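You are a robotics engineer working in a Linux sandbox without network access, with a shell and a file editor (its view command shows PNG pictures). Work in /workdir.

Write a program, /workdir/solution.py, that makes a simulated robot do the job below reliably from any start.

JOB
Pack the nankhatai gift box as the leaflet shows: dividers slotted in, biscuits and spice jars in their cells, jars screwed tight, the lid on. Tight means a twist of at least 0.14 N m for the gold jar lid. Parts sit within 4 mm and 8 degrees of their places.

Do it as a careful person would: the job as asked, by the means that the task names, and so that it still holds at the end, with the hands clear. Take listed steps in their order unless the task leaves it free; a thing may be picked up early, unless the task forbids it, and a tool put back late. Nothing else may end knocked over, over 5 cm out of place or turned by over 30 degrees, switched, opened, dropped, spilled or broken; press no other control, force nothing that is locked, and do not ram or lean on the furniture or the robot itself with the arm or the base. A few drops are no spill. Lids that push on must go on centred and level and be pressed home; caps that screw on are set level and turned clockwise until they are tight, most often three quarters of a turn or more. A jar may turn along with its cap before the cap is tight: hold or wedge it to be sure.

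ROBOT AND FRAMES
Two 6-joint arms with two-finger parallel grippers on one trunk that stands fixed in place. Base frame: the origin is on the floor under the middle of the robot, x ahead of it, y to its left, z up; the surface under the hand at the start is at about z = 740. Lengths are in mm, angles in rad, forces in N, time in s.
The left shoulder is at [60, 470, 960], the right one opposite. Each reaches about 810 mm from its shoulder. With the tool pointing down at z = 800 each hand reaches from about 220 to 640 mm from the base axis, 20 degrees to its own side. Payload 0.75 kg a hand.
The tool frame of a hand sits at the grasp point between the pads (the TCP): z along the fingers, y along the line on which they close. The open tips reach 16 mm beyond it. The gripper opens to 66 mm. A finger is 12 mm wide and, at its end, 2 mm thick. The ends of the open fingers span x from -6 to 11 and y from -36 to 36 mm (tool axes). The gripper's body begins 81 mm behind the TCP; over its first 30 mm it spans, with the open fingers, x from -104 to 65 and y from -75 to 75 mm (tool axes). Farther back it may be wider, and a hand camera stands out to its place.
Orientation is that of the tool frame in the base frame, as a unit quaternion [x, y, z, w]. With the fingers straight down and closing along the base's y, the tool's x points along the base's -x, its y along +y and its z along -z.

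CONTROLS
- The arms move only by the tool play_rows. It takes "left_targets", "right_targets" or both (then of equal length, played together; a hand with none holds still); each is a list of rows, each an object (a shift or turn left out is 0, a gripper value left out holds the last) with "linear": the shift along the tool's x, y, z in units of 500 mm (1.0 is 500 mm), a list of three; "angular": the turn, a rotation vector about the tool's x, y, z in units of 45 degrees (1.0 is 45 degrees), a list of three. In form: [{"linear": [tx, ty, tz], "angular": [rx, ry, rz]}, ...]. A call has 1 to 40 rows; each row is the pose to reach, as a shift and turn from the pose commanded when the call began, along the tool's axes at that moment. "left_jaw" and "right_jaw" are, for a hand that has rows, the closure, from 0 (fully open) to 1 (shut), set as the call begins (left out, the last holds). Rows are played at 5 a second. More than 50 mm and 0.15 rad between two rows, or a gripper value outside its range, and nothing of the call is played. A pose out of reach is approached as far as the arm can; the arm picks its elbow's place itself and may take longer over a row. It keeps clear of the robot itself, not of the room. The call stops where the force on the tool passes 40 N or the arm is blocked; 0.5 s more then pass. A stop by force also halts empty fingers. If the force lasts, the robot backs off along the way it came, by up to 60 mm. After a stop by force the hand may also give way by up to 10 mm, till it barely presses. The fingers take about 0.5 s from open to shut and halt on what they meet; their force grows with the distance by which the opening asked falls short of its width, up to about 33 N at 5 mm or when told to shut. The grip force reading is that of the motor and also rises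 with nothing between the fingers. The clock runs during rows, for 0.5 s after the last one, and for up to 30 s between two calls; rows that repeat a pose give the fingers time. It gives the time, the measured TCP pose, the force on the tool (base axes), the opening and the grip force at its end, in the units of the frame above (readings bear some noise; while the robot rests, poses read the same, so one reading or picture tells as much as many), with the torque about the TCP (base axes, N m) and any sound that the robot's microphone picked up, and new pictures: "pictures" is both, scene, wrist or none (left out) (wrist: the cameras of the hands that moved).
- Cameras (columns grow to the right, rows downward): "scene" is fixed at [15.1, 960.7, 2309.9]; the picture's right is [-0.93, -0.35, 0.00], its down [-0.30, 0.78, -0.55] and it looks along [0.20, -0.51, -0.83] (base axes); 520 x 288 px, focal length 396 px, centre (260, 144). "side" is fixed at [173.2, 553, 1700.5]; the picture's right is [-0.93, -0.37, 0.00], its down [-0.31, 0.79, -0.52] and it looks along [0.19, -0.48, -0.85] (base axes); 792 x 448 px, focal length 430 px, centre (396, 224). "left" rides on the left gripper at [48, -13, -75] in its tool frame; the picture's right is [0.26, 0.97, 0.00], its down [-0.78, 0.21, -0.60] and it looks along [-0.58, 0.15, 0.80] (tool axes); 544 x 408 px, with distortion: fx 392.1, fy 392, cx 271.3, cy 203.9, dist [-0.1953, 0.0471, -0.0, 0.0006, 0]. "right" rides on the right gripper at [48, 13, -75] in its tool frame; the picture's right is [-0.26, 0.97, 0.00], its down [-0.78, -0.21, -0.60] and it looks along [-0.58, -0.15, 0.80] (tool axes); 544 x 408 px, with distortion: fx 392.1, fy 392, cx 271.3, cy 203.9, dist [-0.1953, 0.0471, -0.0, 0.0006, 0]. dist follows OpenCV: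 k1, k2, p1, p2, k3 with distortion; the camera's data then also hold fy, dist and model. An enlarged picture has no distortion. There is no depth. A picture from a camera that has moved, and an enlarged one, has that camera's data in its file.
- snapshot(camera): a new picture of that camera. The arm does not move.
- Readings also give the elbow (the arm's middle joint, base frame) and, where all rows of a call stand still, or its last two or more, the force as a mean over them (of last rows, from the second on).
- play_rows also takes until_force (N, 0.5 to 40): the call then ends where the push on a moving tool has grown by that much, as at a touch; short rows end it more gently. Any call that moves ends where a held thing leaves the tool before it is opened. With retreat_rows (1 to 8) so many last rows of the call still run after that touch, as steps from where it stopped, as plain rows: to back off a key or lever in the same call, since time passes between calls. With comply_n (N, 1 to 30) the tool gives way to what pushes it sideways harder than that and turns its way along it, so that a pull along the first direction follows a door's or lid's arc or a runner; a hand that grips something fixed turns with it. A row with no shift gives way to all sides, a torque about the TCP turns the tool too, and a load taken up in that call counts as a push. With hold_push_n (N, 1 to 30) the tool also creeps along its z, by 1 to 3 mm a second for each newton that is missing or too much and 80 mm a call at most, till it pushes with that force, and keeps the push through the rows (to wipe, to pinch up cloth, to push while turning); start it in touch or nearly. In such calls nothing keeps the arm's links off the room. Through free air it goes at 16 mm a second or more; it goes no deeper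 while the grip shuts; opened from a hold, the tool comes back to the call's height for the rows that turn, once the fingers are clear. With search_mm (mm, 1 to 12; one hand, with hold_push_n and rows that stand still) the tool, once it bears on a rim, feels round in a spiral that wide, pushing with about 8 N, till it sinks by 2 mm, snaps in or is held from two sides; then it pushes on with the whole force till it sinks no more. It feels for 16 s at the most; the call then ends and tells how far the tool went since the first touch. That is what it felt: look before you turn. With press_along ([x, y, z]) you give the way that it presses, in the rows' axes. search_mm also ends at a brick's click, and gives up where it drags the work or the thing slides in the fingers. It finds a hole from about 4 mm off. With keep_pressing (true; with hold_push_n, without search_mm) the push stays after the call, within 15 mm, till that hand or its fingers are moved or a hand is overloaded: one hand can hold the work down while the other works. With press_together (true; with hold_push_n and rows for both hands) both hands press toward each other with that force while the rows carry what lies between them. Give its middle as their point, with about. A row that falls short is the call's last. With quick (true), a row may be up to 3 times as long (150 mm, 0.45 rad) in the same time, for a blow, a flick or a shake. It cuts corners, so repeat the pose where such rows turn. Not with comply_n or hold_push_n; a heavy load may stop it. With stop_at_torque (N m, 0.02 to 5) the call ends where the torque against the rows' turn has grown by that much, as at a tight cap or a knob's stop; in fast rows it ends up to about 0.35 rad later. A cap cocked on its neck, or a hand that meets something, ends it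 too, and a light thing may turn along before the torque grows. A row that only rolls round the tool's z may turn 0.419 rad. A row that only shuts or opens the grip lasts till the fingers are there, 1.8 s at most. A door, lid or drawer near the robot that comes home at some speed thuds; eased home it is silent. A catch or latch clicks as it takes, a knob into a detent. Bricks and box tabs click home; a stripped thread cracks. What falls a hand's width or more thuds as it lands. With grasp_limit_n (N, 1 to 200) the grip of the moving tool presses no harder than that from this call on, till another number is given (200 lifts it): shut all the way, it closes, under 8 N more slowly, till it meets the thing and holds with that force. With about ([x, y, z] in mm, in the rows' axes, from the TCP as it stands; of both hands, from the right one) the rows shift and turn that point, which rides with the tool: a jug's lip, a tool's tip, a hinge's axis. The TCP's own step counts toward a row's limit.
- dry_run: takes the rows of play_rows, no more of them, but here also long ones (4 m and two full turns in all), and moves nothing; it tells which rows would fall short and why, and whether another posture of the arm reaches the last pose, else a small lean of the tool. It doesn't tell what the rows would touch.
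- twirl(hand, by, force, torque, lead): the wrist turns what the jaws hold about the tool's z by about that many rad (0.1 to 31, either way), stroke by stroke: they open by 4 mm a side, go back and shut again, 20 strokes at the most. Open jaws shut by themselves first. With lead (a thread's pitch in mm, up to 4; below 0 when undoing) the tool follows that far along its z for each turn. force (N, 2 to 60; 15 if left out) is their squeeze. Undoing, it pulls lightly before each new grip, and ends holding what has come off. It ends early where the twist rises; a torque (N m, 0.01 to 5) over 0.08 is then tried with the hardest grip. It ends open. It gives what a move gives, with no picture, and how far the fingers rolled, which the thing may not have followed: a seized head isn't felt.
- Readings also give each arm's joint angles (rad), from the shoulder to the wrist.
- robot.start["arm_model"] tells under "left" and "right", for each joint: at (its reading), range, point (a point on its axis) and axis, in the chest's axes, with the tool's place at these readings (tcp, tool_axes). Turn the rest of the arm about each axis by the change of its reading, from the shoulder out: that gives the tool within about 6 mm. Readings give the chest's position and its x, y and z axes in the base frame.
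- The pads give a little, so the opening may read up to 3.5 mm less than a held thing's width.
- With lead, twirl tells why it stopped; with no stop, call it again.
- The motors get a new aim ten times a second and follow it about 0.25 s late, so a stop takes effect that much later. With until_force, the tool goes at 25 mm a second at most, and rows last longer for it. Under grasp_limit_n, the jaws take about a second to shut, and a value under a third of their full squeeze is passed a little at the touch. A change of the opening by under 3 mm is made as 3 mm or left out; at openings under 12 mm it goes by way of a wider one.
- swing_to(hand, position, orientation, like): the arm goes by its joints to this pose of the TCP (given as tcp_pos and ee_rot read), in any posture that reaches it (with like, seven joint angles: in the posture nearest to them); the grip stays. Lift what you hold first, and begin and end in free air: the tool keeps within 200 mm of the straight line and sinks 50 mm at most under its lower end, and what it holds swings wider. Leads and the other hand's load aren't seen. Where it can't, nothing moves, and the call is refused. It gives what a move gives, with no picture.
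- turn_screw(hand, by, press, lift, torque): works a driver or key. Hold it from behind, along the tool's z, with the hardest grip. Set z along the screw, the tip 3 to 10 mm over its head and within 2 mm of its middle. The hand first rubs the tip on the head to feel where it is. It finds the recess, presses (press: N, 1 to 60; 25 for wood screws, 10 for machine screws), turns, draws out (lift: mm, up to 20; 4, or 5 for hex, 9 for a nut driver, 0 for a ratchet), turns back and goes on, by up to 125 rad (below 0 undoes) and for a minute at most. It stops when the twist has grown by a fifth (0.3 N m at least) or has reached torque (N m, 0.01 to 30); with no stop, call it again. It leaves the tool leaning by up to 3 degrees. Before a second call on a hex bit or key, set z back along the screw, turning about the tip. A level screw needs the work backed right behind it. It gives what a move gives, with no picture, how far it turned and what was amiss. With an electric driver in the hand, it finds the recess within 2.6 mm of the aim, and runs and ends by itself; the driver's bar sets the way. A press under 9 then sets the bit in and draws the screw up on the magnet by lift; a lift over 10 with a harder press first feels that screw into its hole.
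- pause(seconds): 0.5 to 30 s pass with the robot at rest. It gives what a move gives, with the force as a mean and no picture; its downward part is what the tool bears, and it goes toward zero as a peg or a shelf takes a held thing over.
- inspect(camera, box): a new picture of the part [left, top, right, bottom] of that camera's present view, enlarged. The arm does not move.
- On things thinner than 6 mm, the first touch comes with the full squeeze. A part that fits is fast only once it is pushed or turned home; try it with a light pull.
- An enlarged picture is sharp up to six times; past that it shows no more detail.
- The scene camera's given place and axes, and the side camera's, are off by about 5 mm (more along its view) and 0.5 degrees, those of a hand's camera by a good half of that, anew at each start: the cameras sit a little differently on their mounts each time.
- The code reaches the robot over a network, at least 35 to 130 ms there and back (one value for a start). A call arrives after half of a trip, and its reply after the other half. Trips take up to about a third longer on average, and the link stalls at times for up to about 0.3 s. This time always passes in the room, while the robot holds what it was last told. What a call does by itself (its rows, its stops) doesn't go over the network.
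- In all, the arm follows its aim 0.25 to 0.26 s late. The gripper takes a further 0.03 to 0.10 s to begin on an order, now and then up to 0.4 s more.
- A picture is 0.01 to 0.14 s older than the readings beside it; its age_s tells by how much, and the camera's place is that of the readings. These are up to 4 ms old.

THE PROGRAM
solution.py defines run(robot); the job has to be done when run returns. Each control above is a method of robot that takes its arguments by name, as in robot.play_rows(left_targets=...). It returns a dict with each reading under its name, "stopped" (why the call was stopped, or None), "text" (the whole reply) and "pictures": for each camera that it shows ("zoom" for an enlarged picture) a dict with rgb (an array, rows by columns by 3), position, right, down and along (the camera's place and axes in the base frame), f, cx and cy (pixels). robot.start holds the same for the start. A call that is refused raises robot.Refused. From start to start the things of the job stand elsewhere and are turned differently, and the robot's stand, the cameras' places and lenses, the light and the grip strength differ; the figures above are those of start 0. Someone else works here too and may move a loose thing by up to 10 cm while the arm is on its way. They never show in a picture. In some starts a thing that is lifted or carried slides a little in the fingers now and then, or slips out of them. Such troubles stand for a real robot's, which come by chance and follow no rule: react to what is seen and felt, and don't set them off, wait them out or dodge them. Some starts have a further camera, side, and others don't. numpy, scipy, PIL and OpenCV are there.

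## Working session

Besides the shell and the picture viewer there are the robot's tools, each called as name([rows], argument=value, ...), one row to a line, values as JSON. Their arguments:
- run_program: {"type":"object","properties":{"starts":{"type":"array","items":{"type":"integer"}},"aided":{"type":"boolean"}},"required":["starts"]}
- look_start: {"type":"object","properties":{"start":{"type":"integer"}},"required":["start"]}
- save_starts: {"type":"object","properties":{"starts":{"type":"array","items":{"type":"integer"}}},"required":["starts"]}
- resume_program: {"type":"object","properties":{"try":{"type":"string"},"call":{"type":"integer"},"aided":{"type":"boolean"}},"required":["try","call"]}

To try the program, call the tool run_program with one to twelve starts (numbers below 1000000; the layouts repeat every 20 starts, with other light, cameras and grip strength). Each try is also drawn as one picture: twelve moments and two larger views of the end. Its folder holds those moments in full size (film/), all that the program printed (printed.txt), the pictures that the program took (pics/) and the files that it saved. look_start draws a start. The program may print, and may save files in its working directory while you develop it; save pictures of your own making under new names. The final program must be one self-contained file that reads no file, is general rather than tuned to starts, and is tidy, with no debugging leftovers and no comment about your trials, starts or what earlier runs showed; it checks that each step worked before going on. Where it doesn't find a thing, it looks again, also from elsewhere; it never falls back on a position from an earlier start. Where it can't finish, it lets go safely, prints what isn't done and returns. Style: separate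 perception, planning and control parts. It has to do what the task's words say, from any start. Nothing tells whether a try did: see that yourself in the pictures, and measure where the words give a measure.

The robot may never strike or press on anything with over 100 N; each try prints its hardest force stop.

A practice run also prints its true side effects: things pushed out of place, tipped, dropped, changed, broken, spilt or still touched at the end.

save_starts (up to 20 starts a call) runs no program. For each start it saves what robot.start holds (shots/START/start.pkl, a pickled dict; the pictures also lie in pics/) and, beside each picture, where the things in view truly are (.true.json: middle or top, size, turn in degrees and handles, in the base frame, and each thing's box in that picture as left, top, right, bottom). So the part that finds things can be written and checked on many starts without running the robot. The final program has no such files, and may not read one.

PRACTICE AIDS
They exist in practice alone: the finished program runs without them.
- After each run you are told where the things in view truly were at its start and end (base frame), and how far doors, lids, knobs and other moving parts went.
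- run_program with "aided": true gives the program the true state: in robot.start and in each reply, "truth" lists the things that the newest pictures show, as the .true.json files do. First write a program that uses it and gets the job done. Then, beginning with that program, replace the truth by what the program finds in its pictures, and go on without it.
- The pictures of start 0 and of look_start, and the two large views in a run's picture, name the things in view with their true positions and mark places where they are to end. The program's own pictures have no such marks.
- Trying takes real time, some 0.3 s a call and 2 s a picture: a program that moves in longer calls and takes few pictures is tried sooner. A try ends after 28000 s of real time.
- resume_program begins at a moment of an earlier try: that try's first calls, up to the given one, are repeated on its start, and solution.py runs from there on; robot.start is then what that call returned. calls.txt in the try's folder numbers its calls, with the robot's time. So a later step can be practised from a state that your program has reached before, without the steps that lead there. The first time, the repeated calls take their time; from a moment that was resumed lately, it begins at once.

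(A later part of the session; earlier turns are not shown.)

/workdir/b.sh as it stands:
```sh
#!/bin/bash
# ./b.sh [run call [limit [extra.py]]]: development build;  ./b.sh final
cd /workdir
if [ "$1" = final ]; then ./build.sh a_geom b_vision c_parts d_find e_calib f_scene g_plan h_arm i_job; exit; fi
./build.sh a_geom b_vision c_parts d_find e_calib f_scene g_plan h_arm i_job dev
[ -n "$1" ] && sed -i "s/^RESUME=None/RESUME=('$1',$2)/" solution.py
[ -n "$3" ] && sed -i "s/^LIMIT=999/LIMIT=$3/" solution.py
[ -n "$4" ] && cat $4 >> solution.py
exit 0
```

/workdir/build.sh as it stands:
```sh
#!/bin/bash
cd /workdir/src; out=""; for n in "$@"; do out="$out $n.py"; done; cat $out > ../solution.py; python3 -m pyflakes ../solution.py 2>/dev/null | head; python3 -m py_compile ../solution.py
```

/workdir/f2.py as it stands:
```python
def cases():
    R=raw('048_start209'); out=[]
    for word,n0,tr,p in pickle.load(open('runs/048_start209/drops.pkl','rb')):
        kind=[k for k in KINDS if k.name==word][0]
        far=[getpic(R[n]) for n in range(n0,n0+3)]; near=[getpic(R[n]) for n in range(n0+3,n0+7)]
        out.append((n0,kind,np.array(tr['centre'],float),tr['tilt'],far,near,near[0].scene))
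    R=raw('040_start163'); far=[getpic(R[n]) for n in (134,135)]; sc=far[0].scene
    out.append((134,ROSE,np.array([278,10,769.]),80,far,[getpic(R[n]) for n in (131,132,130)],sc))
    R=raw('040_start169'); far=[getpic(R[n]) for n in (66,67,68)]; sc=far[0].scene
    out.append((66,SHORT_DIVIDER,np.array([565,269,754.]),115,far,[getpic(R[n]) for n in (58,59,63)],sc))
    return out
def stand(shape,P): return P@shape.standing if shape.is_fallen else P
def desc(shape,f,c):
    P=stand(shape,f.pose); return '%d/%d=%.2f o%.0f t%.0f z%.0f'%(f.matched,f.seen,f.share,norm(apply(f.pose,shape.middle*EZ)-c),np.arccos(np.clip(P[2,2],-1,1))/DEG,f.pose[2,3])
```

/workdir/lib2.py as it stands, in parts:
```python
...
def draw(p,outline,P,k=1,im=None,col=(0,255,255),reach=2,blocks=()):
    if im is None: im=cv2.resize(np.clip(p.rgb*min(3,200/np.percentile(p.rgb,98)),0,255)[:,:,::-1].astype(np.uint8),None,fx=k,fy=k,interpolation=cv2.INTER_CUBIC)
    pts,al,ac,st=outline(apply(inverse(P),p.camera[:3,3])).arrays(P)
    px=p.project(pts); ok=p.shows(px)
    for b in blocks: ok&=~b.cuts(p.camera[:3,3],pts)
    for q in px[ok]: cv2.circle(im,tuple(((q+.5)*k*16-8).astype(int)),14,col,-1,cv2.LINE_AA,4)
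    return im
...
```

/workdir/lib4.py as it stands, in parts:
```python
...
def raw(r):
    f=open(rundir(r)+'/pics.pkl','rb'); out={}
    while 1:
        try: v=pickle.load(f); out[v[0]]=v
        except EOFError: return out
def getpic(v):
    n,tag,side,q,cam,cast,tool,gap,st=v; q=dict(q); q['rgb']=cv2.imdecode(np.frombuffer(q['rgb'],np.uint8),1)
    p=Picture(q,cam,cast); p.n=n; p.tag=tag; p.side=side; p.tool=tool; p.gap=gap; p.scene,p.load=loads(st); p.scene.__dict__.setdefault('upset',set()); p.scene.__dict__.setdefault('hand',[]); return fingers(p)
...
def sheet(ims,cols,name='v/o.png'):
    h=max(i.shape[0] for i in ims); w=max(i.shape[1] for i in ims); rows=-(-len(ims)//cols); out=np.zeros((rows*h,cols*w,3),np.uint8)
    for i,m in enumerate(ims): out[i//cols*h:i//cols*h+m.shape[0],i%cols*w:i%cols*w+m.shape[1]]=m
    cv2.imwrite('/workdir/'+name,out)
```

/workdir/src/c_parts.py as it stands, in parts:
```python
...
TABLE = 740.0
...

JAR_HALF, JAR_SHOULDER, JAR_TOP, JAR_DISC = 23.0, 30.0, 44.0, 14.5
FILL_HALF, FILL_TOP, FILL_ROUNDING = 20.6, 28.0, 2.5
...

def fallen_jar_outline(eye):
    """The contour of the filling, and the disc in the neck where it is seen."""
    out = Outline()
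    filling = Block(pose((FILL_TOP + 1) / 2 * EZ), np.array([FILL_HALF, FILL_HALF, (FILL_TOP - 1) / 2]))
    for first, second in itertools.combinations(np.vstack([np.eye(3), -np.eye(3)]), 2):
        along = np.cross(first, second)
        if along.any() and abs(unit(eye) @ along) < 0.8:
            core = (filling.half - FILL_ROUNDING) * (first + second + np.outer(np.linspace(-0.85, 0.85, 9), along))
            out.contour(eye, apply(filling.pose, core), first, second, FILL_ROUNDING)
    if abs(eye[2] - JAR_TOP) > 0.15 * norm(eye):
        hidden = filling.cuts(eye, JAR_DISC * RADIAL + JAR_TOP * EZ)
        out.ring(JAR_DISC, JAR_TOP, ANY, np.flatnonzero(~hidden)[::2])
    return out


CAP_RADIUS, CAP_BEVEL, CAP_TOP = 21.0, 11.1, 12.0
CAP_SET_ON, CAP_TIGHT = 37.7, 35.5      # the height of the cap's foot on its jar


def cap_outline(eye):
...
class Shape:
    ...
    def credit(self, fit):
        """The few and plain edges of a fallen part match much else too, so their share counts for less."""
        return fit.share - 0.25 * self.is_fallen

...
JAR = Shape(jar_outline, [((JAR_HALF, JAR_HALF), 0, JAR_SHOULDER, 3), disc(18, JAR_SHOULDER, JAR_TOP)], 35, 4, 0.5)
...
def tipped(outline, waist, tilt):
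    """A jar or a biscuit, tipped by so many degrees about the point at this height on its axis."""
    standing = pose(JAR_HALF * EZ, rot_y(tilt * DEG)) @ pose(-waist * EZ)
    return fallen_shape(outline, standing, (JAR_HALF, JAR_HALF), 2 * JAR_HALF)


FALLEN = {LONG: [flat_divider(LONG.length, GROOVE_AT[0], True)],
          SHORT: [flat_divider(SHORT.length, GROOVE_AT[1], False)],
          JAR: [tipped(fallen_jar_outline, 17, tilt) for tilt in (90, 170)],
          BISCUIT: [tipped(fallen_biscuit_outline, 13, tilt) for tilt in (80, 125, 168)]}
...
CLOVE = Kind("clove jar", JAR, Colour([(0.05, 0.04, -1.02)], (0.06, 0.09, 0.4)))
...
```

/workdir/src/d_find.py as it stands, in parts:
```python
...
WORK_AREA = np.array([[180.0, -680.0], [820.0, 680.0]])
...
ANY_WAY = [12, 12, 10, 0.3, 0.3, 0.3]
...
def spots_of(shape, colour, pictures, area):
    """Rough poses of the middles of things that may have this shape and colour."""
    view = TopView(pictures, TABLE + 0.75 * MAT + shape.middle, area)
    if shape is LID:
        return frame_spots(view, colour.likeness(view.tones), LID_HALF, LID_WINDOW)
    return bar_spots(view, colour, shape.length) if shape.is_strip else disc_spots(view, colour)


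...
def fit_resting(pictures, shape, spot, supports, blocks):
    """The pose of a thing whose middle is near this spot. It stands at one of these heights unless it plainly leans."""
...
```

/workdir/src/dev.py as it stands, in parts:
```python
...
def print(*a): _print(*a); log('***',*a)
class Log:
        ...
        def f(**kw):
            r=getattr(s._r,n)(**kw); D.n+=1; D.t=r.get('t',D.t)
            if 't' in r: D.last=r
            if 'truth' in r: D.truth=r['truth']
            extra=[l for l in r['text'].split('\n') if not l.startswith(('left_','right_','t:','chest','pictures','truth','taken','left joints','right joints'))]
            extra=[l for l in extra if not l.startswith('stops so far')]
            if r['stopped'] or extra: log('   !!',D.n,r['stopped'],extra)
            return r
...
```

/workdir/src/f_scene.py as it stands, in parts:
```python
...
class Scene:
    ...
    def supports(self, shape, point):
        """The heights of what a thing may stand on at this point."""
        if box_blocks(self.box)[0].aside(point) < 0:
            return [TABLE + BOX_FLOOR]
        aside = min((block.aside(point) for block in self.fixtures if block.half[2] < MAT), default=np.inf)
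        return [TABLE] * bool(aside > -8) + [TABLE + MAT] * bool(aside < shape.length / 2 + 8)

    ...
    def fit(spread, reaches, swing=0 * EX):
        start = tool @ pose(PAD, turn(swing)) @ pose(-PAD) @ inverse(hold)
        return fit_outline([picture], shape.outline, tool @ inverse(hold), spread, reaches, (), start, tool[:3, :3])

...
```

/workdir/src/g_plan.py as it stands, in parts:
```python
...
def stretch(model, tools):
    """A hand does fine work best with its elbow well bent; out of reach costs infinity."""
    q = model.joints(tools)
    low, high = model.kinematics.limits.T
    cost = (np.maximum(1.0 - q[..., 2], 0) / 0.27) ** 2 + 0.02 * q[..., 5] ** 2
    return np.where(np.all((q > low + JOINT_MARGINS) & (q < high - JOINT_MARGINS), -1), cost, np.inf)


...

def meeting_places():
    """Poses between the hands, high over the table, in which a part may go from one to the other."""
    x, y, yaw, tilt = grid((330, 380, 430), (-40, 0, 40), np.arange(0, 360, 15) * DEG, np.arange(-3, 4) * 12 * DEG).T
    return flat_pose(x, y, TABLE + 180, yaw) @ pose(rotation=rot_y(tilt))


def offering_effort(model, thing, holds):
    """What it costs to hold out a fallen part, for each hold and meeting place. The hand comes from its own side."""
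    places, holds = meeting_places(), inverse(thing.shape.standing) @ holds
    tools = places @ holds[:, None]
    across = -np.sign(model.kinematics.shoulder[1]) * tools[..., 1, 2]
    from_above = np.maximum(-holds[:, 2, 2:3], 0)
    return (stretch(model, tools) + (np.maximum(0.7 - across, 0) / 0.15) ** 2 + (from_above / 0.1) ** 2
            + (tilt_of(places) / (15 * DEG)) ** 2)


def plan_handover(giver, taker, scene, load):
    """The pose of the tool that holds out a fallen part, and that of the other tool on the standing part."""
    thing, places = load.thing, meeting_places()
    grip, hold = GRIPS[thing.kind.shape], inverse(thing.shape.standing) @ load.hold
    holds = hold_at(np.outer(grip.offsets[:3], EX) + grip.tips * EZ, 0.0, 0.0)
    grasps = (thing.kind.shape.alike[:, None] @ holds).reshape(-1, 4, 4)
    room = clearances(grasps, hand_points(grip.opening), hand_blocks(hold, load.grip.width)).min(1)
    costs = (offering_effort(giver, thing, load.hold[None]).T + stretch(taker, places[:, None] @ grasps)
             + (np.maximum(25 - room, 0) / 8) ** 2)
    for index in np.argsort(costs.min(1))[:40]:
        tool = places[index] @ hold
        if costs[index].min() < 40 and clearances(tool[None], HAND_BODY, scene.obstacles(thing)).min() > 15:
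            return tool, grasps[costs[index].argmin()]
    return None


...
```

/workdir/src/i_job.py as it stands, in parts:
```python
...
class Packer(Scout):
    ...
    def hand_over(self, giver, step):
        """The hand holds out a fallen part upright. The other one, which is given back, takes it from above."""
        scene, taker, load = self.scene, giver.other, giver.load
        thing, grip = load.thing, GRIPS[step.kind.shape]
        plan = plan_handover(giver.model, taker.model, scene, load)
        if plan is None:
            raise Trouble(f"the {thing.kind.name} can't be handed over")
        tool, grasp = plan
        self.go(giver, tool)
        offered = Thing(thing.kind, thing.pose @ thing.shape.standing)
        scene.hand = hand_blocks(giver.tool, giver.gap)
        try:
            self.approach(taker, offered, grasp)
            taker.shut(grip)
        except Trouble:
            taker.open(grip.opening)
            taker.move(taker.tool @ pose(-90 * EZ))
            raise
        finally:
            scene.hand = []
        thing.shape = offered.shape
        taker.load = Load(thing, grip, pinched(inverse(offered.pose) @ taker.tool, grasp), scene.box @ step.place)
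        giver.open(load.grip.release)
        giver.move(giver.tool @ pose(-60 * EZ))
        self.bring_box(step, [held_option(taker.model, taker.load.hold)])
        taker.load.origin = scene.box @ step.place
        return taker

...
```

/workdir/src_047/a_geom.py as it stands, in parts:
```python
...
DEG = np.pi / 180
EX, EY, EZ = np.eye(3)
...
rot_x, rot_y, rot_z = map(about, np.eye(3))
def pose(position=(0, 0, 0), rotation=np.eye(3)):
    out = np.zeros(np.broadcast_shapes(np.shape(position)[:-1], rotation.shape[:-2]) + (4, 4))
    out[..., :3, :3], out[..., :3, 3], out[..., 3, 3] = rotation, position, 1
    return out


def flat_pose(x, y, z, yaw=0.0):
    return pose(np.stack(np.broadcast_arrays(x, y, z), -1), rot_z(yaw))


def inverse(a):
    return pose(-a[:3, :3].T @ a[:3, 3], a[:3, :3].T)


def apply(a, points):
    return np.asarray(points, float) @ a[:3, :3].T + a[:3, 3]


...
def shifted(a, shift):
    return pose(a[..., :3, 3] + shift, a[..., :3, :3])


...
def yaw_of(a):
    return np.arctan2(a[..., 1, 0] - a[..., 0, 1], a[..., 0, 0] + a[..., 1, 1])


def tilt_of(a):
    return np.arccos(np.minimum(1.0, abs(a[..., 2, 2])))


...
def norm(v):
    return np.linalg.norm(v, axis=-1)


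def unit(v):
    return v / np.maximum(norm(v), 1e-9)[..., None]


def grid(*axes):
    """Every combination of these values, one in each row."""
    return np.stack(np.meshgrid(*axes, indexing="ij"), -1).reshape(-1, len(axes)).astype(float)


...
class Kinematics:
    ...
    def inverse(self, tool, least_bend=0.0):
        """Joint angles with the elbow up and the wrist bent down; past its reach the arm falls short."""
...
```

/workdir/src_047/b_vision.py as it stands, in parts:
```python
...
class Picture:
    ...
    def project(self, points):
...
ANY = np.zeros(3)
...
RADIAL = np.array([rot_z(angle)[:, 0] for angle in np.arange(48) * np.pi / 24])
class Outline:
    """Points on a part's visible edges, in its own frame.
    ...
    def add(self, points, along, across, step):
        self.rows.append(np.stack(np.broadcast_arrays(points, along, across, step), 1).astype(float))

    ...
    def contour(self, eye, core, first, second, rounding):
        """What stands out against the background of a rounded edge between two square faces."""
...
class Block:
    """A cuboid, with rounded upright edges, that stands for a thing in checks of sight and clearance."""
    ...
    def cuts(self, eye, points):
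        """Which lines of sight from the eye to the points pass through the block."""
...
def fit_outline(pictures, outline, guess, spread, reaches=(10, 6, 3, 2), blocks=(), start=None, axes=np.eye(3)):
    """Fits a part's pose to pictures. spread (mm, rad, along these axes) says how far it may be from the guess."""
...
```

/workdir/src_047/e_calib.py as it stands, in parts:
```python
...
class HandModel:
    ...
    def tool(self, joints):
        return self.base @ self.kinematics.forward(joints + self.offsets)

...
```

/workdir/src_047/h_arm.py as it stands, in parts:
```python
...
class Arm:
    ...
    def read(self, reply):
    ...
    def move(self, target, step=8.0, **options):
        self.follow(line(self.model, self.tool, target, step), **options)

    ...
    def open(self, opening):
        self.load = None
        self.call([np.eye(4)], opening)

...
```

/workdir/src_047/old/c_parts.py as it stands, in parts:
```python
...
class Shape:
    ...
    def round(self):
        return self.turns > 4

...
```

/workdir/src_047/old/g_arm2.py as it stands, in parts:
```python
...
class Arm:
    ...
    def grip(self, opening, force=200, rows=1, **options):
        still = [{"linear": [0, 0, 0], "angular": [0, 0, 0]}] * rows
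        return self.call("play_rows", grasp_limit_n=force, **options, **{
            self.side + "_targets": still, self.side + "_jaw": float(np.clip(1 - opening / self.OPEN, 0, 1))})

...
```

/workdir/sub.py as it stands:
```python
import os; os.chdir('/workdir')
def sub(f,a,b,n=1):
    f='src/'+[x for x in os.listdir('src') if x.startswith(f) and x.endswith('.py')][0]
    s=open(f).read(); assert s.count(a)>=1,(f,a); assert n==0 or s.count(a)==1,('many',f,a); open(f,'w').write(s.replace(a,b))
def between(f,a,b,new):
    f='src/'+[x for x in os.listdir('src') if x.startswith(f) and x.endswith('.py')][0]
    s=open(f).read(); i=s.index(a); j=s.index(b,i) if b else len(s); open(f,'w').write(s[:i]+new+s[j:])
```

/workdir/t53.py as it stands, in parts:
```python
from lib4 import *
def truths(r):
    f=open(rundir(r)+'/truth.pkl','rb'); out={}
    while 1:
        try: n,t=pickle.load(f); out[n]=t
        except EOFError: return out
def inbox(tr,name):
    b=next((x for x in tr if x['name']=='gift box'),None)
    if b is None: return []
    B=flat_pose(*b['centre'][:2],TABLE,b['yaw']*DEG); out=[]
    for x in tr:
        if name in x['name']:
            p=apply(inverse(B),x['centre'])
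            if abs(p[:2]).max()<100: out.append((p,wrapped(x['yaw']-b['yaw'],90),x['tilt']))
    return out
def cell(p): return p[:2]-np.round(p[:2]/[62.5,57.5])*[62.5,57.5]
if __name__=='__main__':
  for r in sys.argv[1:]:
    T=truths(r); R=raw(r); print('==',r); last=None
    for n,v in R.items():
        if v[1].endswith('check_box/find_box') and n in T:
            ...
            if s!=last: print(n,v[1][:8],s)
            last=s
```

```bash
cd /workdir; ls runs | tail -20; grep -n "HANDOVER\|offered\|\*\*\*" runs/049*/dev.txt | head -60
```

```text
041_start173
042_start173
043_start173
044_start173
045_start173
046_start200
046_start201
046_start203
046_start204
046_start207
046_start209
046_start210
046_start211
046_start215
046_start216
046_start217
046_start218
047_start209
048_start209
049_start209
14:*** DROP short divider [ 341.8 -386.2  760. ] [270.0, -414.0, 741.0] -179.0 90 p78
26:  HANDOVER (array([375. ,  28.2, 930.5]), 'z', array([20., 98., -0.]), 'q', array([0.8, 0.6, 1.9, 2.5, 1. , 1.9]), 'taker', array([-1.1,  0.5,  1.2, -0. ,  1.4,  2.1]))
27:  p82 offered 147/196 [-0.1 1.8 1.5 2.5 0.2 0.8]
28:  p83 offered 154/241 [0.1 0.3 0.3 -1.1 0.1 -0.1]
47:*** RESULT S True 1
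62:*** DROP clove jar [ 321.2 -333.4  760. ] [315.0, -329.0, 771.0] -131.0 90 p92
76:  HANDOVER (array([323.5,  33.5, 934. ]), 'z', array([71., 71., -0.]), 'q', array([ 1.2,  0.6,  2. , -2.6,  1. , -0.3]), 'taker', array([-1. ,  0.6,  1.1, -0. ,  1.4, -0.2]))
77:  p96 offered 80/170 [2.0 -2.3 4.3 0.1 -2.7 -3.4]
79:*** Trouble the clove jar isn't seen in the other hand
105:  HANDOVER (array([322.2,  32.2, 932.4]), 'z', array([69., 69., 20.]), 'q', array([ 1.2,  0.7,  1.9, -2.7,  1.3, -0.3]), 'taker', array([-1. ,  0.6,  1.1, -0. ,  1.4, -0.2]))
106:  p103 offered 134/175 [2.7 3.1 2.7 8.8 -7.6 4.1]
107:  p104 offered 200/261 [0.6 -0.2 0.2 -0.4 -0.8 -0.7]
121:*** RESULT J True 2
134:*** DROP cardamom biscuit [ 509.3 -383.3  760. ] [473.0, -390.0, 757.0] -31.0 180 p112
155:  HANDOVER (array([380. ,  31.9, 920.5]), 'z', array([ 0., 81., 58.]), 'q', array([ 0.8,  1.1,  1.4,  2.6,  1.7, -2.8]), 'taker', array([-0.9,  0.5,  1.2, -0.1,  1.2, -0.8]))
156:  p117 offered 128/175 [1.8 0.2 0.3 -0.1 -3.5 0.7]
157:  p118 offered 148/260 [-0.2 0.5 0.6 0.4 0.1 -0.0]
206:*** RESULT B True 1
241:*** DROP rose biscuit [ 332.4 -277.5  760. ] [339.0, -289.0, 771.0] -142.0 80 p130
275:  HANDOVER (array([318.7,  28.7, 932.6]), 'z', array([71., 71.,  4.]), 'q', array([ 1.2,  0.6,  2. , -2.6,  1.1, -0.3]), 'taker', array([-1. ,  0.6,  1.1, -0. ,  1.4, -0.2]))
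280:  p136 offered 111/177 [3.4 0.8 1.5 -3.2 -1.4 0.0]
282:  p137 offered 155/260 [-0.1 0.2 0.1 -0.2 0.5 -0.0]
319:*** RESULT B True 1
321:*** Not done: lid on the saffron jar; lid on the pistachio jar; lid on the clove jar; saffron jar screwed tight; pistachio jar screwed tight; clove jar screwed tight; cocoa biscuit in its place; cardamom biscuit in its place; rose biscuit in its place; cocoa biscuit in its place; box lid in its place.
```

```bash
cd /workdir; cat > e.py <<'E'
from sub import *
between('g_','def meeting_places():','def plan_handover','''def meeting_places():
    """Poses between the hands, high over the table, in which a part may go from one to the other."""
    x, y, z, yaw, tilt = grid((330, 380, 430), (-40, 0, 40), (180, 260), range(0, 360, 15), range(-36, 37, 12)).T
    return flat_pose(x, y, TABLE + z, yaw * DEG) @ pose(rotation=rot_y(tilt * DEG))


def offering_effort(model, thing, holds):
    """What it costs to hold out a fallen part, for each hold and meeting place.

    The hand comes from its own side, and its wrist has to stay high over the table.
    """
    places, holds = meeting_places(), inverse(thing.shape.standing) @ holds
    tools = places @ holds[:, None]
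    across = -np.sign(model.kinematics.shoulder[1]) * tools[..., 1, 2]
    from_above = np.maximum(-holds[:, 2, 2:3], 0)
    wrist = tools[..., 2, 3] - model.kinematics.hand * tools[..., 2, 2] - TABLE
    return (stretch(model, tools) + (np.maximum(0.7 - across, 0) / 0.15) ** 2 + (from_above / 0.1) ** 2
            + (tilt_of(places) / (15 * DEG)) ** 2 + (np.maximum(150 - wrist, 0) / 8) ** 2)


''')
sub('i_','''            taker.open(grip.opening)
            taker.move(taker.tool @ pose(-90 * EZ))
            raise
''','''            taker.open(grip.opening)
            if norm(taker.tool[:3, 3] - offered.middle) < 80:
                taker.move(taker.tool @ pose(-50 * EZ))
            raise
''')
sub('i_','''        giver.move(giver.tool @ pose(-60 * EZ))
''','''        giver.move(shifted(giver.tool, -60 * unit(giver.tool[:3, 2] * [1, 1, 0])))
''')
E
python3 e.py; (python3 t93.py 0 > /tmp/a0 2>&1 &) ; python3 t93.py 1 > /tmp/a1 2>&1; sleep 20; cat /tmp/a0 /tmp/a1
```

```text
75 pistachio jar 160 3s True 13
    cost 6.8 inf 0.0s pick tilt 35 [-7.5  0.  32.3]
    giver 0 [ 430.7  -37.5 1008.3] z [-20. -74.  64.] x [-17. -62. -77.] q [-0.7  1.1  1.  -2.4  1.6  2.3] part tilt 24 taker q [0.8 0.5 1.1 0.2 1.3 1. ] room 20
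93 saffron jar 90 3s True 16
    cost 0.1 inf 0.1s pick tilt 4 [-2.  0. 33.]
    giver 0 [322.9 -32.9 935. ] z [ 71. -71.  -0.] x [  0.  -0. 100.] q [-1.3  0.6  2.   2.6  1.   0.3] part tilt 0 taker q [1.  0.6 1.1 0.  1.5 0.2] room 8
111 short divider 98 9s True 10
    cost 1.1 inf 0.3s pick tilt 4 [49.1  0.  13.7]
    giver 0 [280.9 -27.5 930.5] z [ 10. -99.  -0.] x [-99. -10.  -0.] q [-1.   0.5  2.  -2.6  1.   1.3] part tilt 0 taker q [1.  0.6 1.1 0.  1.5 1. ] room 24
129 cardamom biscuit 80 15s True 12
    cost 13.6 inf 0.2s pick tilt 19 [ 0.9  0.  33.7]
    giver 0 [337.4 -32.6 935.8] z [-71. -71.  -7.] x [   5.    5. -100.] q [-0.7  1.   1.  -1.5  1.6  2. ] part tilt 0 taker q [ 1.   0.6  1.1  0.   1.5 -1.4] room 6
147 rose biscuit 80 6s True 11
    cost inf 12.7 0.1s pick tilt 45 [-4.3  0.  39.6]
    giver 1 [ 432.3   31.2 1006.5] z [-21.  79.  57.] x [-15.  55. -82.] q [ 0.7  1.   1.1  2.3  1.6 -2.3] part tilt 36 taker q [-0.7  0.3  1.4 -0.4  0.9 -0.8] room 20
165 cocoa biscuit 160 2s True 16
    cost inf 3.9 0.1s pick tilt 39 [ 6.7  0.  32.9]
    giver 1 [ 383.7   33.5 1006.4] z [-40.  70.  59.] x [-29.  51. -81.] q [ 0.7  1.1  1.1  2.2  1.8 -2.2] part tilt 12 taker q [-0.9  0.5  1.  -0.   1.4 -1.4] room 17
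183 long divider 76 8s True 6
    cost inf 0.9 0.3s pick tilt 13 [47.8  0.  14.9]
    giver 1 [373.4  64.1 930.5] z [-36.  93.  -0.] x [-93. -36.  -0.] q [ 0.7  0.9  1.3  1.8  1.3 -0.7] part tilt 0 taker q [-1.1  0.6  1.1 -0.   1.4  1.3] room 5
84 clove jar 90 4s True 4
    cost inf 0.6 0.1s pick tilt 6 [ 0.9  0.  33.7]
    giver 1 [337.6  32.4 937.9] z [-70.  70.  10.] x [ -7.   7. -99.] q [ 0.7  1.   1.   1.6  1.7 -2.1] part tilt 0 taker q [-1.   0.6  1.1 -0.   1.4  1.4] room 8
102 short divider 90 12s True 15
    cost 10.8 inf 0.2s pick tilt 10 [46.   0.  13.5]
    giver 0 [284.  -27.8 930.5] z [-21. -98.  -0.] x [-98.  21.  -0.] q [-0.9  0.6  1.9 -2.1  1.2  1.1] part tilt 0 taker q [1.  0.6 1.1 0.  1.5 1. ] room 10
120 rose biscuit 80 4s True 11
    cost inf 25.9 0.1s pick tilt 31 [ 5.   0.  33.5]
    giver 1 [330.   30.6 939.7] z [  0.  88. -47.] x [ -0. -47. -88.] q [ 0.9  0.4  1.8  1.6  0.6 -2. ] part tilt 0 taker q [-1.   0.6  1.1 -0.   1.4 -1. ] room -5
138 cardamom biscuit 80 5s True 4
    cost inf 2.3 0.2s pick tilt 32 [-5.   0.  33.5]
    giver 1 [322.1  32.1 929.9] z [70. 70. 14.] x [-10. -10.  99.] q [ 1.2  0.7  2.  -2.6  1.2 -0.3] part tilt 0 taker q [-1.   0.6  1.1 -0.   1.4 -0.2] room 10
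156 cocoa biscuit 180 13s True 7
    cost 23.6 22.1 0.3s pick tilt 47 [ 7.5  0.  37.3]
    giver 1 [ 385.    31.4 1002.7] z [-43.  75.  50.] x [-25.  43. -87.] q [ 0.7  1.   1.1  2.1  1.7 -2.2] part tilt 12 taker q [-0.9  0.5  1.  -0.   1.4 -1.4] room 17
174 long divider 67 9s True 13
    cost 12.9 inf 0.2s pick tilt 19 [-54.    0.   13.5]
    giver 0 [429.  -14.2 930.5] z [   5. -100.   -0.] x [-100.   -5.   -0.] q [-0.7  0.7  1.6 -2.1  1.   0.9] part tilt 0 taker q [0.9 0.6 1.  0.  1.5 0.7] room 29
```

```bash
cd /workdir; cat > t95.py <<'E'
from t53 import *
exec(open('f2.py').read())
def variant(kind):
    def outline(eye):
        out = Outline()
        filling = Block(pose((FILL_TOP + 1) / 2 * EZ), np.array([FILL_HALF, FILL_HALF, (FILL_TOP - 1) / 2]))
        for first, second in itertools.combinations(np.vstack([np.eye(3), -np.eye(3)]), 2):
            along = np.cross(first, second)
            if along.any() and abs(unit(eye) @ along) < 0.8:
                core = (filling.half - FILL_ROUNDING) * (first + second + np.outer(np.linspace(-0.85, 0.85, 9), along))
                out.contour(eye, apply(filling.pose, core), first, second, FILL_ROUNDING)
        def ring(r,z,k=2):
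            hidden = filling.cuts(eye, r * RADIAL + z * EZ); out.ring(r, z, ANY, np.flatnonzero(~hidden)[::k])
        if 'd' in kind or abs(eye[2] - JAR_TOP) > 0.15 * norm(eye): ring(JAR_DISC,JAR_TOP)
        if 'r' in kind: ring(17.5,JAR_TOP)
        if 'n' in kind:
            side=unit(np.cross(EZ,eye))
            for s in (side,-side):
                pts=17.5*s+np.outer(np.arange(32,43,1.5),EZ); pts=pts[~filling.cuts(eye,pts)]
                if len(pts): out.add(pts,EZ,s,ANY)
        return out
    return outline
C=[]
for n0,kind,c,tilt,far,near,sc in cases():
    if kind.shape is JAR and tilt==90: C.append((n0,kind,c,far,near,sc))
R=raw('049_start209')
for n in range(88,103): print(n,R[n][1])
far=[getpic(R[n]) for n in (90,91,92)]
C.append((93,CLOVE,np.array([315,-329,771.]),far,[getpic(R[n]) for n in (93,94)],far[0].scene))
pickle.dump(1,open('/tmp/x','wb'))
ims=[]
for n0,kind,c,far,near,sc in C:
    sh=FALLEN[JAR][0]; s=min(spots_of(sh,kind.colour,far,WORK_AREA),key=lambda s:norm(s[:3,3]-c))
    P0=fit_resting(far+near[:2],sh,s,[TABLE],[]).pose
    print(n0,kind.name,P0[:3,3],round(yaw_of(P0)/DEG))
    for v in ('','d','n','dn','r','rn','drn'):
        s2=tipped(variant(v),17,90); row=[]
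        for P in (far,near[:1],near[1:2],near[:2],far+near[:2]):
            fs=[fit_outline(P,s2.outline,P0@flat_pose(dx,0,0,y),ANY_WAY,(9,5,3,2)) for y,dx in ((0,0),(np.pi,-5))]
            row.append('%.2f/%.2f m%3.0f/%3.0f'%(fs[0].share,fs[1].share,fs[0].merit,fs[1].merit))
        print('  %-4s'%v,' | '.join(row))
    for p in near[:2]:
        im=draw(p,tipped(variant('drn'),17,90).outline,P0,3); u=(p.project(P0[:3,3]+23*EZ)*3).astype(int)
        ims.append(cv2.copyMakeBorder(im,300,300,300,300,0)[u[1]+60:u[1]+540,u[0]+60:u[0]+540])
sheet(ims,3)
E
python3 t95.py
```

```text
88 grasp
89 recover/check_box/find_box
90 recover/follow_traces
91 recover/follow_traces
92 recover/follow_traces
93 do/grasp/locate/look_closely
94 do/grasp
95 do/hand_over/approach/look_closely
96 do/hand_over/approach/look_closely
97 recover/check_box/find_box
98 do/grasp/locate/look_closely
99 do/grasp
100 do/grasp
101 do/grasp
102 do/hand_over/approach/look_closely
84 clove jar [ 401.4 -482.1  738.1] 125
       0.60/0.58 m 78/ 63 | 0.94/0.57 m 32/ 19 | 0.64/0.57 m 32/ 22 | 0.66/0.57 m 49/ 42 | 0.56/0.55 m105/ 97
  d    0.60/0.58 m 78/ 63 | 0.57/0.57 m 19/ 19 | 0.64/0.57 m 32/ 22 | 0.53/0.57 m 39/ 42 | 0.55/0.55 m105/ 97
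  n    0.59/0.53 m 85/ 58 | 0.77/0.47 m 31/ 16 | 0.62/0.52 m 36/ 20 | 0.62/0.50 m 55/ 36 | 0.54/0.50 m119/ 88
  dn   0.59/0.53 m 85/ 58 | 0.53/0.47 m 21/ 16 | 0.62/0.52 m 36/ 20 | 0.52/0.50 m 46/ 36 | 0.52/0.50 m117/ 88
  r    0.58/0.50 m 83/ 55 | 0.67/0.52 m 27/ 23 | 0.48/0.47 m 24/ 18 | 0.51/0.46 m 42/ 35 | 0.50/0.46 m100/ 82
  rn   0.54/0.47 m 85/ 53 | 0.59/0.47 m 27/ 21 | 0.50/0.43 m 30/ 17 | 0.51/0.42 m 51/ 32 | 0.47/0.42 m106/ 73
  drn  0.52/0.47 m 87/ 53 | 0.47/0.47 m 22/ 21 | 0.50/0.43 m 30/ 17 | 0.39/0.42 m 34/ 32 | 0.47/0.42 m118/ 73
93 saffron jar [478.3 480.  738.4] -88
       0.63/0.66 m 79/ 72 | 1.00/0.60 m 36/ 22 | 1.00/0.68 m 54/ 36 | 0.86/0.56 m 66/ 43 | 0.71/0.57 m144/ 98
  d    0.63/0.57 m 78/ 63 | 0.88/0.60 m 47/ 22 | 0.62/0.68 m 30/ 36 | 0.47/0.56 m 26/ 43 | 0.59/0.53 m117/ 90
  n    0.55/0.54 m 74/ 60 | 0.81/0.50 m 34/ 18 | 0.81/0.56 m 46/ 30 | 0.71/0.46 m 62/ 36 | 0.61/0.47 m136/ 81
  dn   0.55/0.49 m 75/ 54 | 0.74/0.50 m 41/ 18 | 0.54/0.56 m 28/ 30 | 0.45/0.46 m 34/ 36 | 0.52/0.44 m113/ 76
  r    0.56/0.43 m 83/ 43 | 0.73/0.43 m 32/ 15 | 0.69/0.53 m 37/ 29 | 0.50/0.42 m 34/ 34 | 0.53/0.43 m107/ 77
  rn   0.51/0.39 m 83/ 40 | 0.57/0.38 m 24/ 14 | 0.56/0.46 m 30/ 25 | 0.51/0.36 m 45/ 28 | 0.49/0.37 m116/ 67
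  drn  0.51/0.39 m 82/ 40 | 0.74/0.38 m 55/ 14 | 0.70/0.46 m 58/ 25 | 0.50/0.36 m 54/ 28 | 0.43/0.36 m 98/ 64
93 clove jar [ 306.2 -323.1  747.5] 138
       0.63/0.61 m 67/ 66 | 0.94/0.82 m 32/ 40 | 0.61/0.82 m 18/ 33 | 0.67/0.61 m 39/ 41 | 0.57/0.56 m 92/ 91
  d    0.52/0.56 m 58/ 62 | 0.58/0.82 m 20/ 40 | 0.60/0.82 m 18/ 33 | 0.54/0.61 m 32/ 41 | 0.50/0.53 m 83/ 88
  n    0.49/0.57 m 52/ 67 | 0.65/0.74 m 22/ 41 | 0.50/0.80 m 16/ 32 | 0.50/0.54 m 30/ 37 | 0.45/0.53 m 72/ 95
  dn   0.45/0.53 m 53/ 64 | 0.46/0.74 m 16/ 41 | 0.48/0.80 m 14/ 32 | 0.43/0.54 m 26/ 37 | 0.41/0.49 m 69/ 87
  r    0.46/0.52 m 51/ 64 | 0.60/0.68 m 22/ 39 | 0.50/0.65 m 16/ 26 | 0.48/0.50 m 30/ 38 | 0.44/0.45 m 76/ 79
  rn   0.36/0.48 m 39/ 62 | 0.47/0.60 m 17/ 36 | 0.41/0.65 m 13/ 26 | 0.38/0.46 m 23/ 35 | 0.37/0.43 m 64/ 83
  drn  0.36/0.45 m 41/ 59 | 0.37/0.60 m 14/ 36 | 0.41/0.65 m 13/ 26 | 0.36/0.46 m 23/ 35 | 0.34/0.41 m 60/ 79
```

View /workdir/v/o.png

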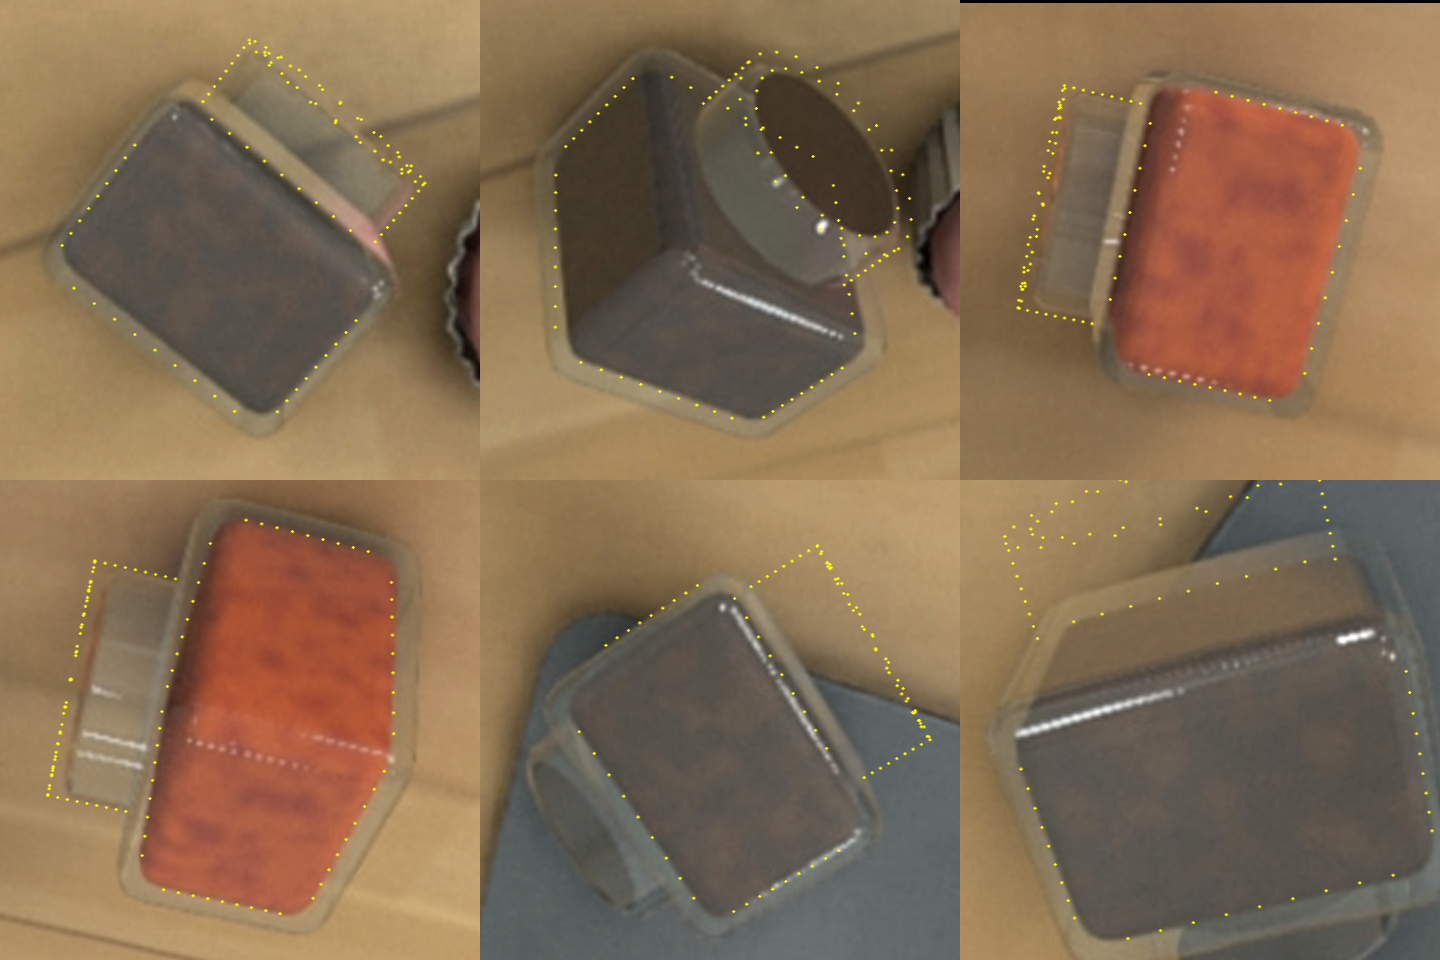

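```bash
cd /workdir; python3 - <<'E'
s=open('t95.py').read()
s=s.replace("def variant(kind):","def variant(kind,RN=16.7,TOP=42):").replace("ring(JAR_DISC,JAR_TOP)","ring(JAR_DISC,TOP)").replace("ring(17.5,JAR_TOP)","ring(RN,TOP)").replace("pts=17.5*s+np.outer(np.arange(32,43,1.5),EZ)","pts=RN*s+np.outer(np.arange(32,TOP-1,1.0),EZ)")
s=s.replace("    print(n0,kind.name,P0","    if kind is CLOVE and n0==93: P0=P0@flat_pose(-5,0,0,np.pi)\n    print(n0,kind.name,P0")
s=s.replace("'%.2f/%.2f m%3.0f/%3.0f'%(fs[0].share,fs[1].share,fs[0].merit,fs[1].merit)","'%.2f r%.2f'%(fs[0].share,fs[0].merit/fs[1].merit)").replace("for n in range(88,103): print(n,R[n][1])\n","")
s=s.replace("ims=[]\n","C.append((98,CLOVE,np.array([315,-329,771.]),far,[getpic(R[n]) for n in (98,99)],far[0].scene))\nims=[]\n") if 0 else s
open('t95.py','w').write(s)
E
python3 t95.py
```

```text
84 clove jar [ 401.4 -482.1  738.1] 125
       0.77 r1.87 | 0.94 r1.57 | 0.78 r3.12 | 0.80 r1.78 | 0.77 r1.85
  d    0.77 r1.72 | 0.68 r1.37 | 0.78 r3.12 | 0.70 r1.64 | 0.73 r1.91
  n    0.70 r2.13 | 0.78 r1.95 | 0.70 r3.24 | 0.72 r2.16 | 0.69 r2.08
  dn   0.70 r2.10 | 0.59 r1.62 | 0.70 r3.24 | 0.64 r2.00 | 0.65 r2.10
  r    0.69 r1.99 | 0.65 r1.35 | 0.65 r3.51 | 0.65 r2.31 | 0.67 r2.66
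  rn   0.65 r2.29 | 0.59 r1.61 | 0.62 r3.90 | 0.62 r2.68 | 0.61 r2.83
  drn  0.64 r2.34 | 0.51 r1.57 | 0.62 r3.90 | 0.56 r2.51 | 0.60 r2.98
93 saffron jar [478.3 480.  738.4] -88
       0.91 r2.34 | 1.00 r1.67 | 1.00 r1.44 | 0.86 r1.57 | 0.84 r2.03
  d    0.91 r2.69 | 0.83 r1.93 | 0.73 r1.11 | 0.67 r1.47 | 0.72 r1.86
  n    0.77 r2.39 | 0.83 r2.11 | 0.89 r1.94 | 0.73 r1.98 | 0.71 r2.25
  dn   0.77 r2.68 | 0.74 r2.43 | 0.74 r1.79 | 0.64 r2.12 | 0.65 r2.24
  r    0.81 r3.53 | 0.75 r2.31 | 0.72 r1.46 | 0.67 r1.83 | 0.68 r2.48
  rn   0.72 r3.17 | 0.68 r2.76 | 0.74 r2.24 | 0.66 r2.65 | 0.63 r2.96
  drn  0.72 r3.47 | 0.73 r4.12 | 0.72 r2.63 | 0.63 r3.04 | 0.58 r2.84
93 clove jar [ 310.  -326.4  747.5] -42
       0.70 r1.35 | 0.88 r1.46 | 0.76 r1.51 | 0.75 r1.62 | 0.66 r1.37
  d    0.67 r1.62 | 0.88 r2.17 | 0.76 r4.92 | 0.75 r1.91 | 0.60 r1.51
  n    0.70 r2.01 | 0.80 r2.20 | 0.78 r1.96 | 0.71 r2.47 | 0.64 r2.03
  dn   0.66 r2.23 | 0.80 r2.83 | 0.78 r1.73 | 0.71 r2.56 | 0.61 r2.15
  r    0.64 r1.85 | 0.77 r2.33 | 0.65 r1.23 | 0.66 r2.40 | 0.58 r2.05
  rn   0.63 r2.34 | 0.63 r2.34 | 0.65 r1.72 | 0.59 r2.78 | 0.56 r2.32
  drn  0.61 r2.33 | 0.63 r3.06 | 0.65 r1.63 | 0.59 r2.87 | 0.52 r2.39
```

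```bash
cd /workdir; cat > e.py <<'E'
from sub import *
between('c_','def fallen_jar_outline(eye):','CAP_RADIUS, CAP_BEVEL','''def fallen_jar_outline(eye):
    """The contours of the filling and of the neck, and the disc in the neck where it is seen."""
    out = Outline()
    filling = Block(pose(16.5 * EZ), np.array([FILL_HALF, FILL_HALF, 13.5]))
    for first, second in itertools.combinations(np.vstack([np.eye(3), -np.eye(3)]), 2):
        along = np.cross(first, second)
        if along.any() and abs(unit(eye) @ along) < 0.8:
            core = (filling.half - FILL_ROUNDING) * (first + second + np.outer(np.linspace(-0.85, 0.85, 9), along))
            out.contour(eye, apply(filling.pose, core), first, second, FILL_ROUNDING)
    for side in np.outer([1, -1], unit(np.cross(EZ, eye))):
        neck = JAR_NECK * side + np.outer(np.linspace(34, JAR_TOP - 2, 7), EZ)
        out.add(neck[~filling.cuts(eye, neck)], EZ, side, ANY)
    if abs(eye[2] - JAR_TOP) > 0.15 * norm(eye):
        hidden = filling.cuts(eye, JAR_DISC * RADIAL + JAR_TOP * EZ)
        out.ring(JAR_DISC, JAR_TOP, ANY, np.flatnonzero(~hidden)[::2])
    return out


''')
sub('c_','JAR_HALF, JAR_SHOULDER, JAR_TOP, JAR_DISC = 23.0, 30.0, 44.0, 14.5','JAR_HALF, JAR_SHOULDER, JAR_TOP, JAR_NECK, JAR_DISC = 23.0, 30.0, 44.0, 16.7, 14.5')
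E
python3 e.py; cat > t96.py <<'E'
from t53 import *
exec(open('f2.py').read())
C=[(n0,kind,c,far,near,sc) for n0,kind,c,tilt,far,near,sc in cases() if kind.shape is JAR]
R=raw('049_start209')
far=[getpic(R[n]) for n in (90,91,92)]
C.append((93,CLOVE,np.array([315,-329,771.]),far,[getpic(R[n]) for n in (93,94)],far[0].scene))
C.append((98,CLOVE,np.array([322,-329,771.]),[getpic(R[98])],[getpic(R[n]) for n in (99,100,101)],far[0].scene))
for n0,kind,c,far,near,sc in C:
    shapes=[JAR]+FALLEN[JAR]; s=min(spots_of(shapes[1],kind.colour,far,WORK_AREA),key=lambda s:norm(s[:3,3]-c)); print(n0,kind.name,s[:3,3])
    for P in (far,near[:1],near[1:2],near[:2]):
        fs=[fit_resting(P,sh,s,sc.supports(sh,c),[]) for sh in shapes]
        print('   ',[desc(sh,f,c)+' y%.0f'%(yaw_of(f.pose)/DEG) for sh,f in zip(shapes,fs)],flush=True)
E
python3 t96.py
```

```text
75 pistachio jar [588. 350. 769.]
    ['61/245=0.25 o20 t0 z755 y3', '98/158=0.62 o12 t119 z755 y8', '143/159=0.90 o13 t161 z756 y9']
    ['30/87=0.34 o13 t21 z738 y6', '40/58=0.69 o12 t130 z752 y13', '36/36=1.00 o12 t159 z753 y98']
    ['23/80=0.29 o16 t0 z749 y-14', '33/58=0.57 o11 t112 z750 y31', '56/62=0.90 o13 t161 z755 y97']
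    ['48/168=0.29 o18 t0 z751 y8', '53/121=0.44 o11 t116 z751 y39', '92/98=0.94 o13 t161 z754 y98']
84 clove jar [ 404. -486.  769.]
    ['105/237=0.44 o14 t0 z739 y17', '128/192=0.67 o4 t93 z740 y123', '84/155=0.54 o8 t176 z745 y124']
    ['40/87=0.46 o25 t8 z752 y32', '40/50=0.80 o5 t89 z737 y124', '22/36=0.61 o6 t177 z743 y-147']
    ['29/69=0.42 o14 t0 z741 y54', '64/92=0.70 o5 t89 z738 y124', '29/63=0.46 o7 t180 z743 y-56']
    ['53/159=0.33 o13 t4 z740 y34', '99/142=0.70 o3 t90 z739 y123', '47/100=0.47 o9 t179 z746 y-56']
93 saffron jar [482. 482. 769.]
    ['78/250=0.31 o19 t0 z740 y-17', '191/240=0.80 o17 t90 z739 y-87', '79/137=0.58 o16 t172 z746 y-90']
    ['50/88=0.57 o27 t7 z751 y3', '43/50=0.86 o17 t88 z738 y-88', '31/36=0.86 o16 t164 z740 y4']
    ['35/80=0.44 o19 t0 z740 y19', '35/60=0.58 o7 t94 z737 y2', '27/44=0.61 o12 t179 z744 y3']
    ['62/168=0.37 o25 t15 z745 y2', '50/118=0.42 o21 t93 z750 y-87', '49/80=0.61 o15 t174 z744 y-179']
93 clove jar [ 314. -318.  769.]
    ['95/251=0.38 o20 t0 z753 y-0', '145/204=0.71 o9 t91 z749 y-39', '67/154=0.44 o7 t171 z743 y-49']
    ['41/89=0.46 o13 t12 z744 y49', '58/71=0.82 o8 t91 z744 y-39', '25/36=0.69 o12 t161 z748 y50']
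    ['41/89=0.46 o16 t14 z748 y46', '38/49=0.78 o13 t93 z754 y-41', '32/54=0.59 o12 t174 z736 y148']
    ['60/179=0.34 o13 t12 z744 y48', '79/122=0.65 o8 t90 z747 y-41', '36/74=0.49 o8 t156 z745 y-133']
98 clove jar [ 310. -326.  769.]
    ['36/91=0.40 o17 t20 z724 y49', '58/71=0.82 o14 t91 z744 y-39', '30/39=0.77 o12 t159 z750 y49']
    ['33/90=0.37 o16 t15 z734 y52', '30/43=0.70 o13 t110 z749 y142', '29/36=0.81 o11 t175 z755 y-39']
    ['31/90=0.34 o16 t15 z730 y53', '49/50=0.98 o17 t100 z748 y-40', '30/36=0.83 o11 t169 z753 y140']
    ['78/179=0.44 o23 t20 z759 y47', '57/124=0.46 o12 t92 z744 y-131', '50/72=0.69 o10 t179 z753 y-40']
```

```bash
cd /workdir; cat > e.py <<'E'
from sub import *
sub('c_','return fit.share - 0.25 * self.is_fallen','return fit.share - self.is_fallen * (0.18 + 4 / max(fit.seen, 1))')
E
python3 e.py; sed -i "s/^SEED,PICK=.*/SEED,PICK=2,'UJbSJ'/" xa.py; ./b.sh 046_start209 246 999 xa.py
```

```text
(no output)
```

resume_program(try="046_start209", call=246, aided=true)

```text
start 209: the program ran to its end; ended at 551 s after 30 calls; force stops 0; side effects: none; picture: runs/050_start209/film.png
truly, at the start (base frame, mm): gift box middle [495.0, 24.0, 753.0], turned -88.0 degrees; long divider middle [480.0, 300.0, 758.0], turned -90.0 degrees; long divider middle [520.0, 300.0, 758.0], turned -90.0 degrees; short divider middle [560.0, 300.0, 758.0], turned -90.0 degrees; short divider middle [600.0, 300.0, 758.0], turned -90.0 degrees; square saffron jar middle [394.0, 353.0, 770.0], turned 165.0 degrees; square pistachio jar middle [400.0, 185.0, 770.0], turned 169.0 degrees; square clove jar middle [435.0, 446.0, 766.0], turned -164.0 degrees; cardamom biscuit case middle [401.0, -239.0, 764.0], turned -92.0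 degrees; rose biscuit case middle [334.0, -155.0, 764.0], turned -92.0 degrees; cocoa biscuit case middle [401.0, -324.0, 764.0], turned -93.0 degrees; cocoa biscuit case middle [404.0, -157.0, 764.0], turned -92.0 degrees; rose biscuit case middle [426.0, -434.0, 756.0], turned -32.0 degrees; cardamom biscuit case middle [331.0, -236.0, 764.0], turned -92.0 degrees; gift box lid middle [546.0, -244.0, 786.0], turned -92.0 degrees; gold jar lid middle [298.0, 364.0, 754.0], turned 140.0 degrees
truly, at the end (base frame, mm): 
Traceback (most recent call last):
  File "solution.py", line 2513, in _work
    try: work(s)
         ~~~~^^^
  File "solution.py", line 2594, in _exp
    ts=[x for x in D.truth if thing.kind.name in x['name']]; tr=min(ts,key=lambda x:norm((np.array(x['centre'])-p)[:2]))
                                                                ~~~^^^^^^^^^^^^^^^^^^^^^^^^^^^^^^^^^^^^^^^^^^^^^^^^^^^^^
ValueError: min() iterable argument is empty

Giving up: min() iterable argument is empty.
Not done: lid on the saffron jar; lid on the pistachio jar; lid on the clove jar; saffron jar screwed tight; pistachio jar screwed tight; clove jar screwed tight; cocoa biscuit in its place; rose biscuit in its place; cardamom biscuit in its place; cardamom biscuit in its place; rose biscuit in its place; cocoa biscuit in its place; box lid in its place.
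```

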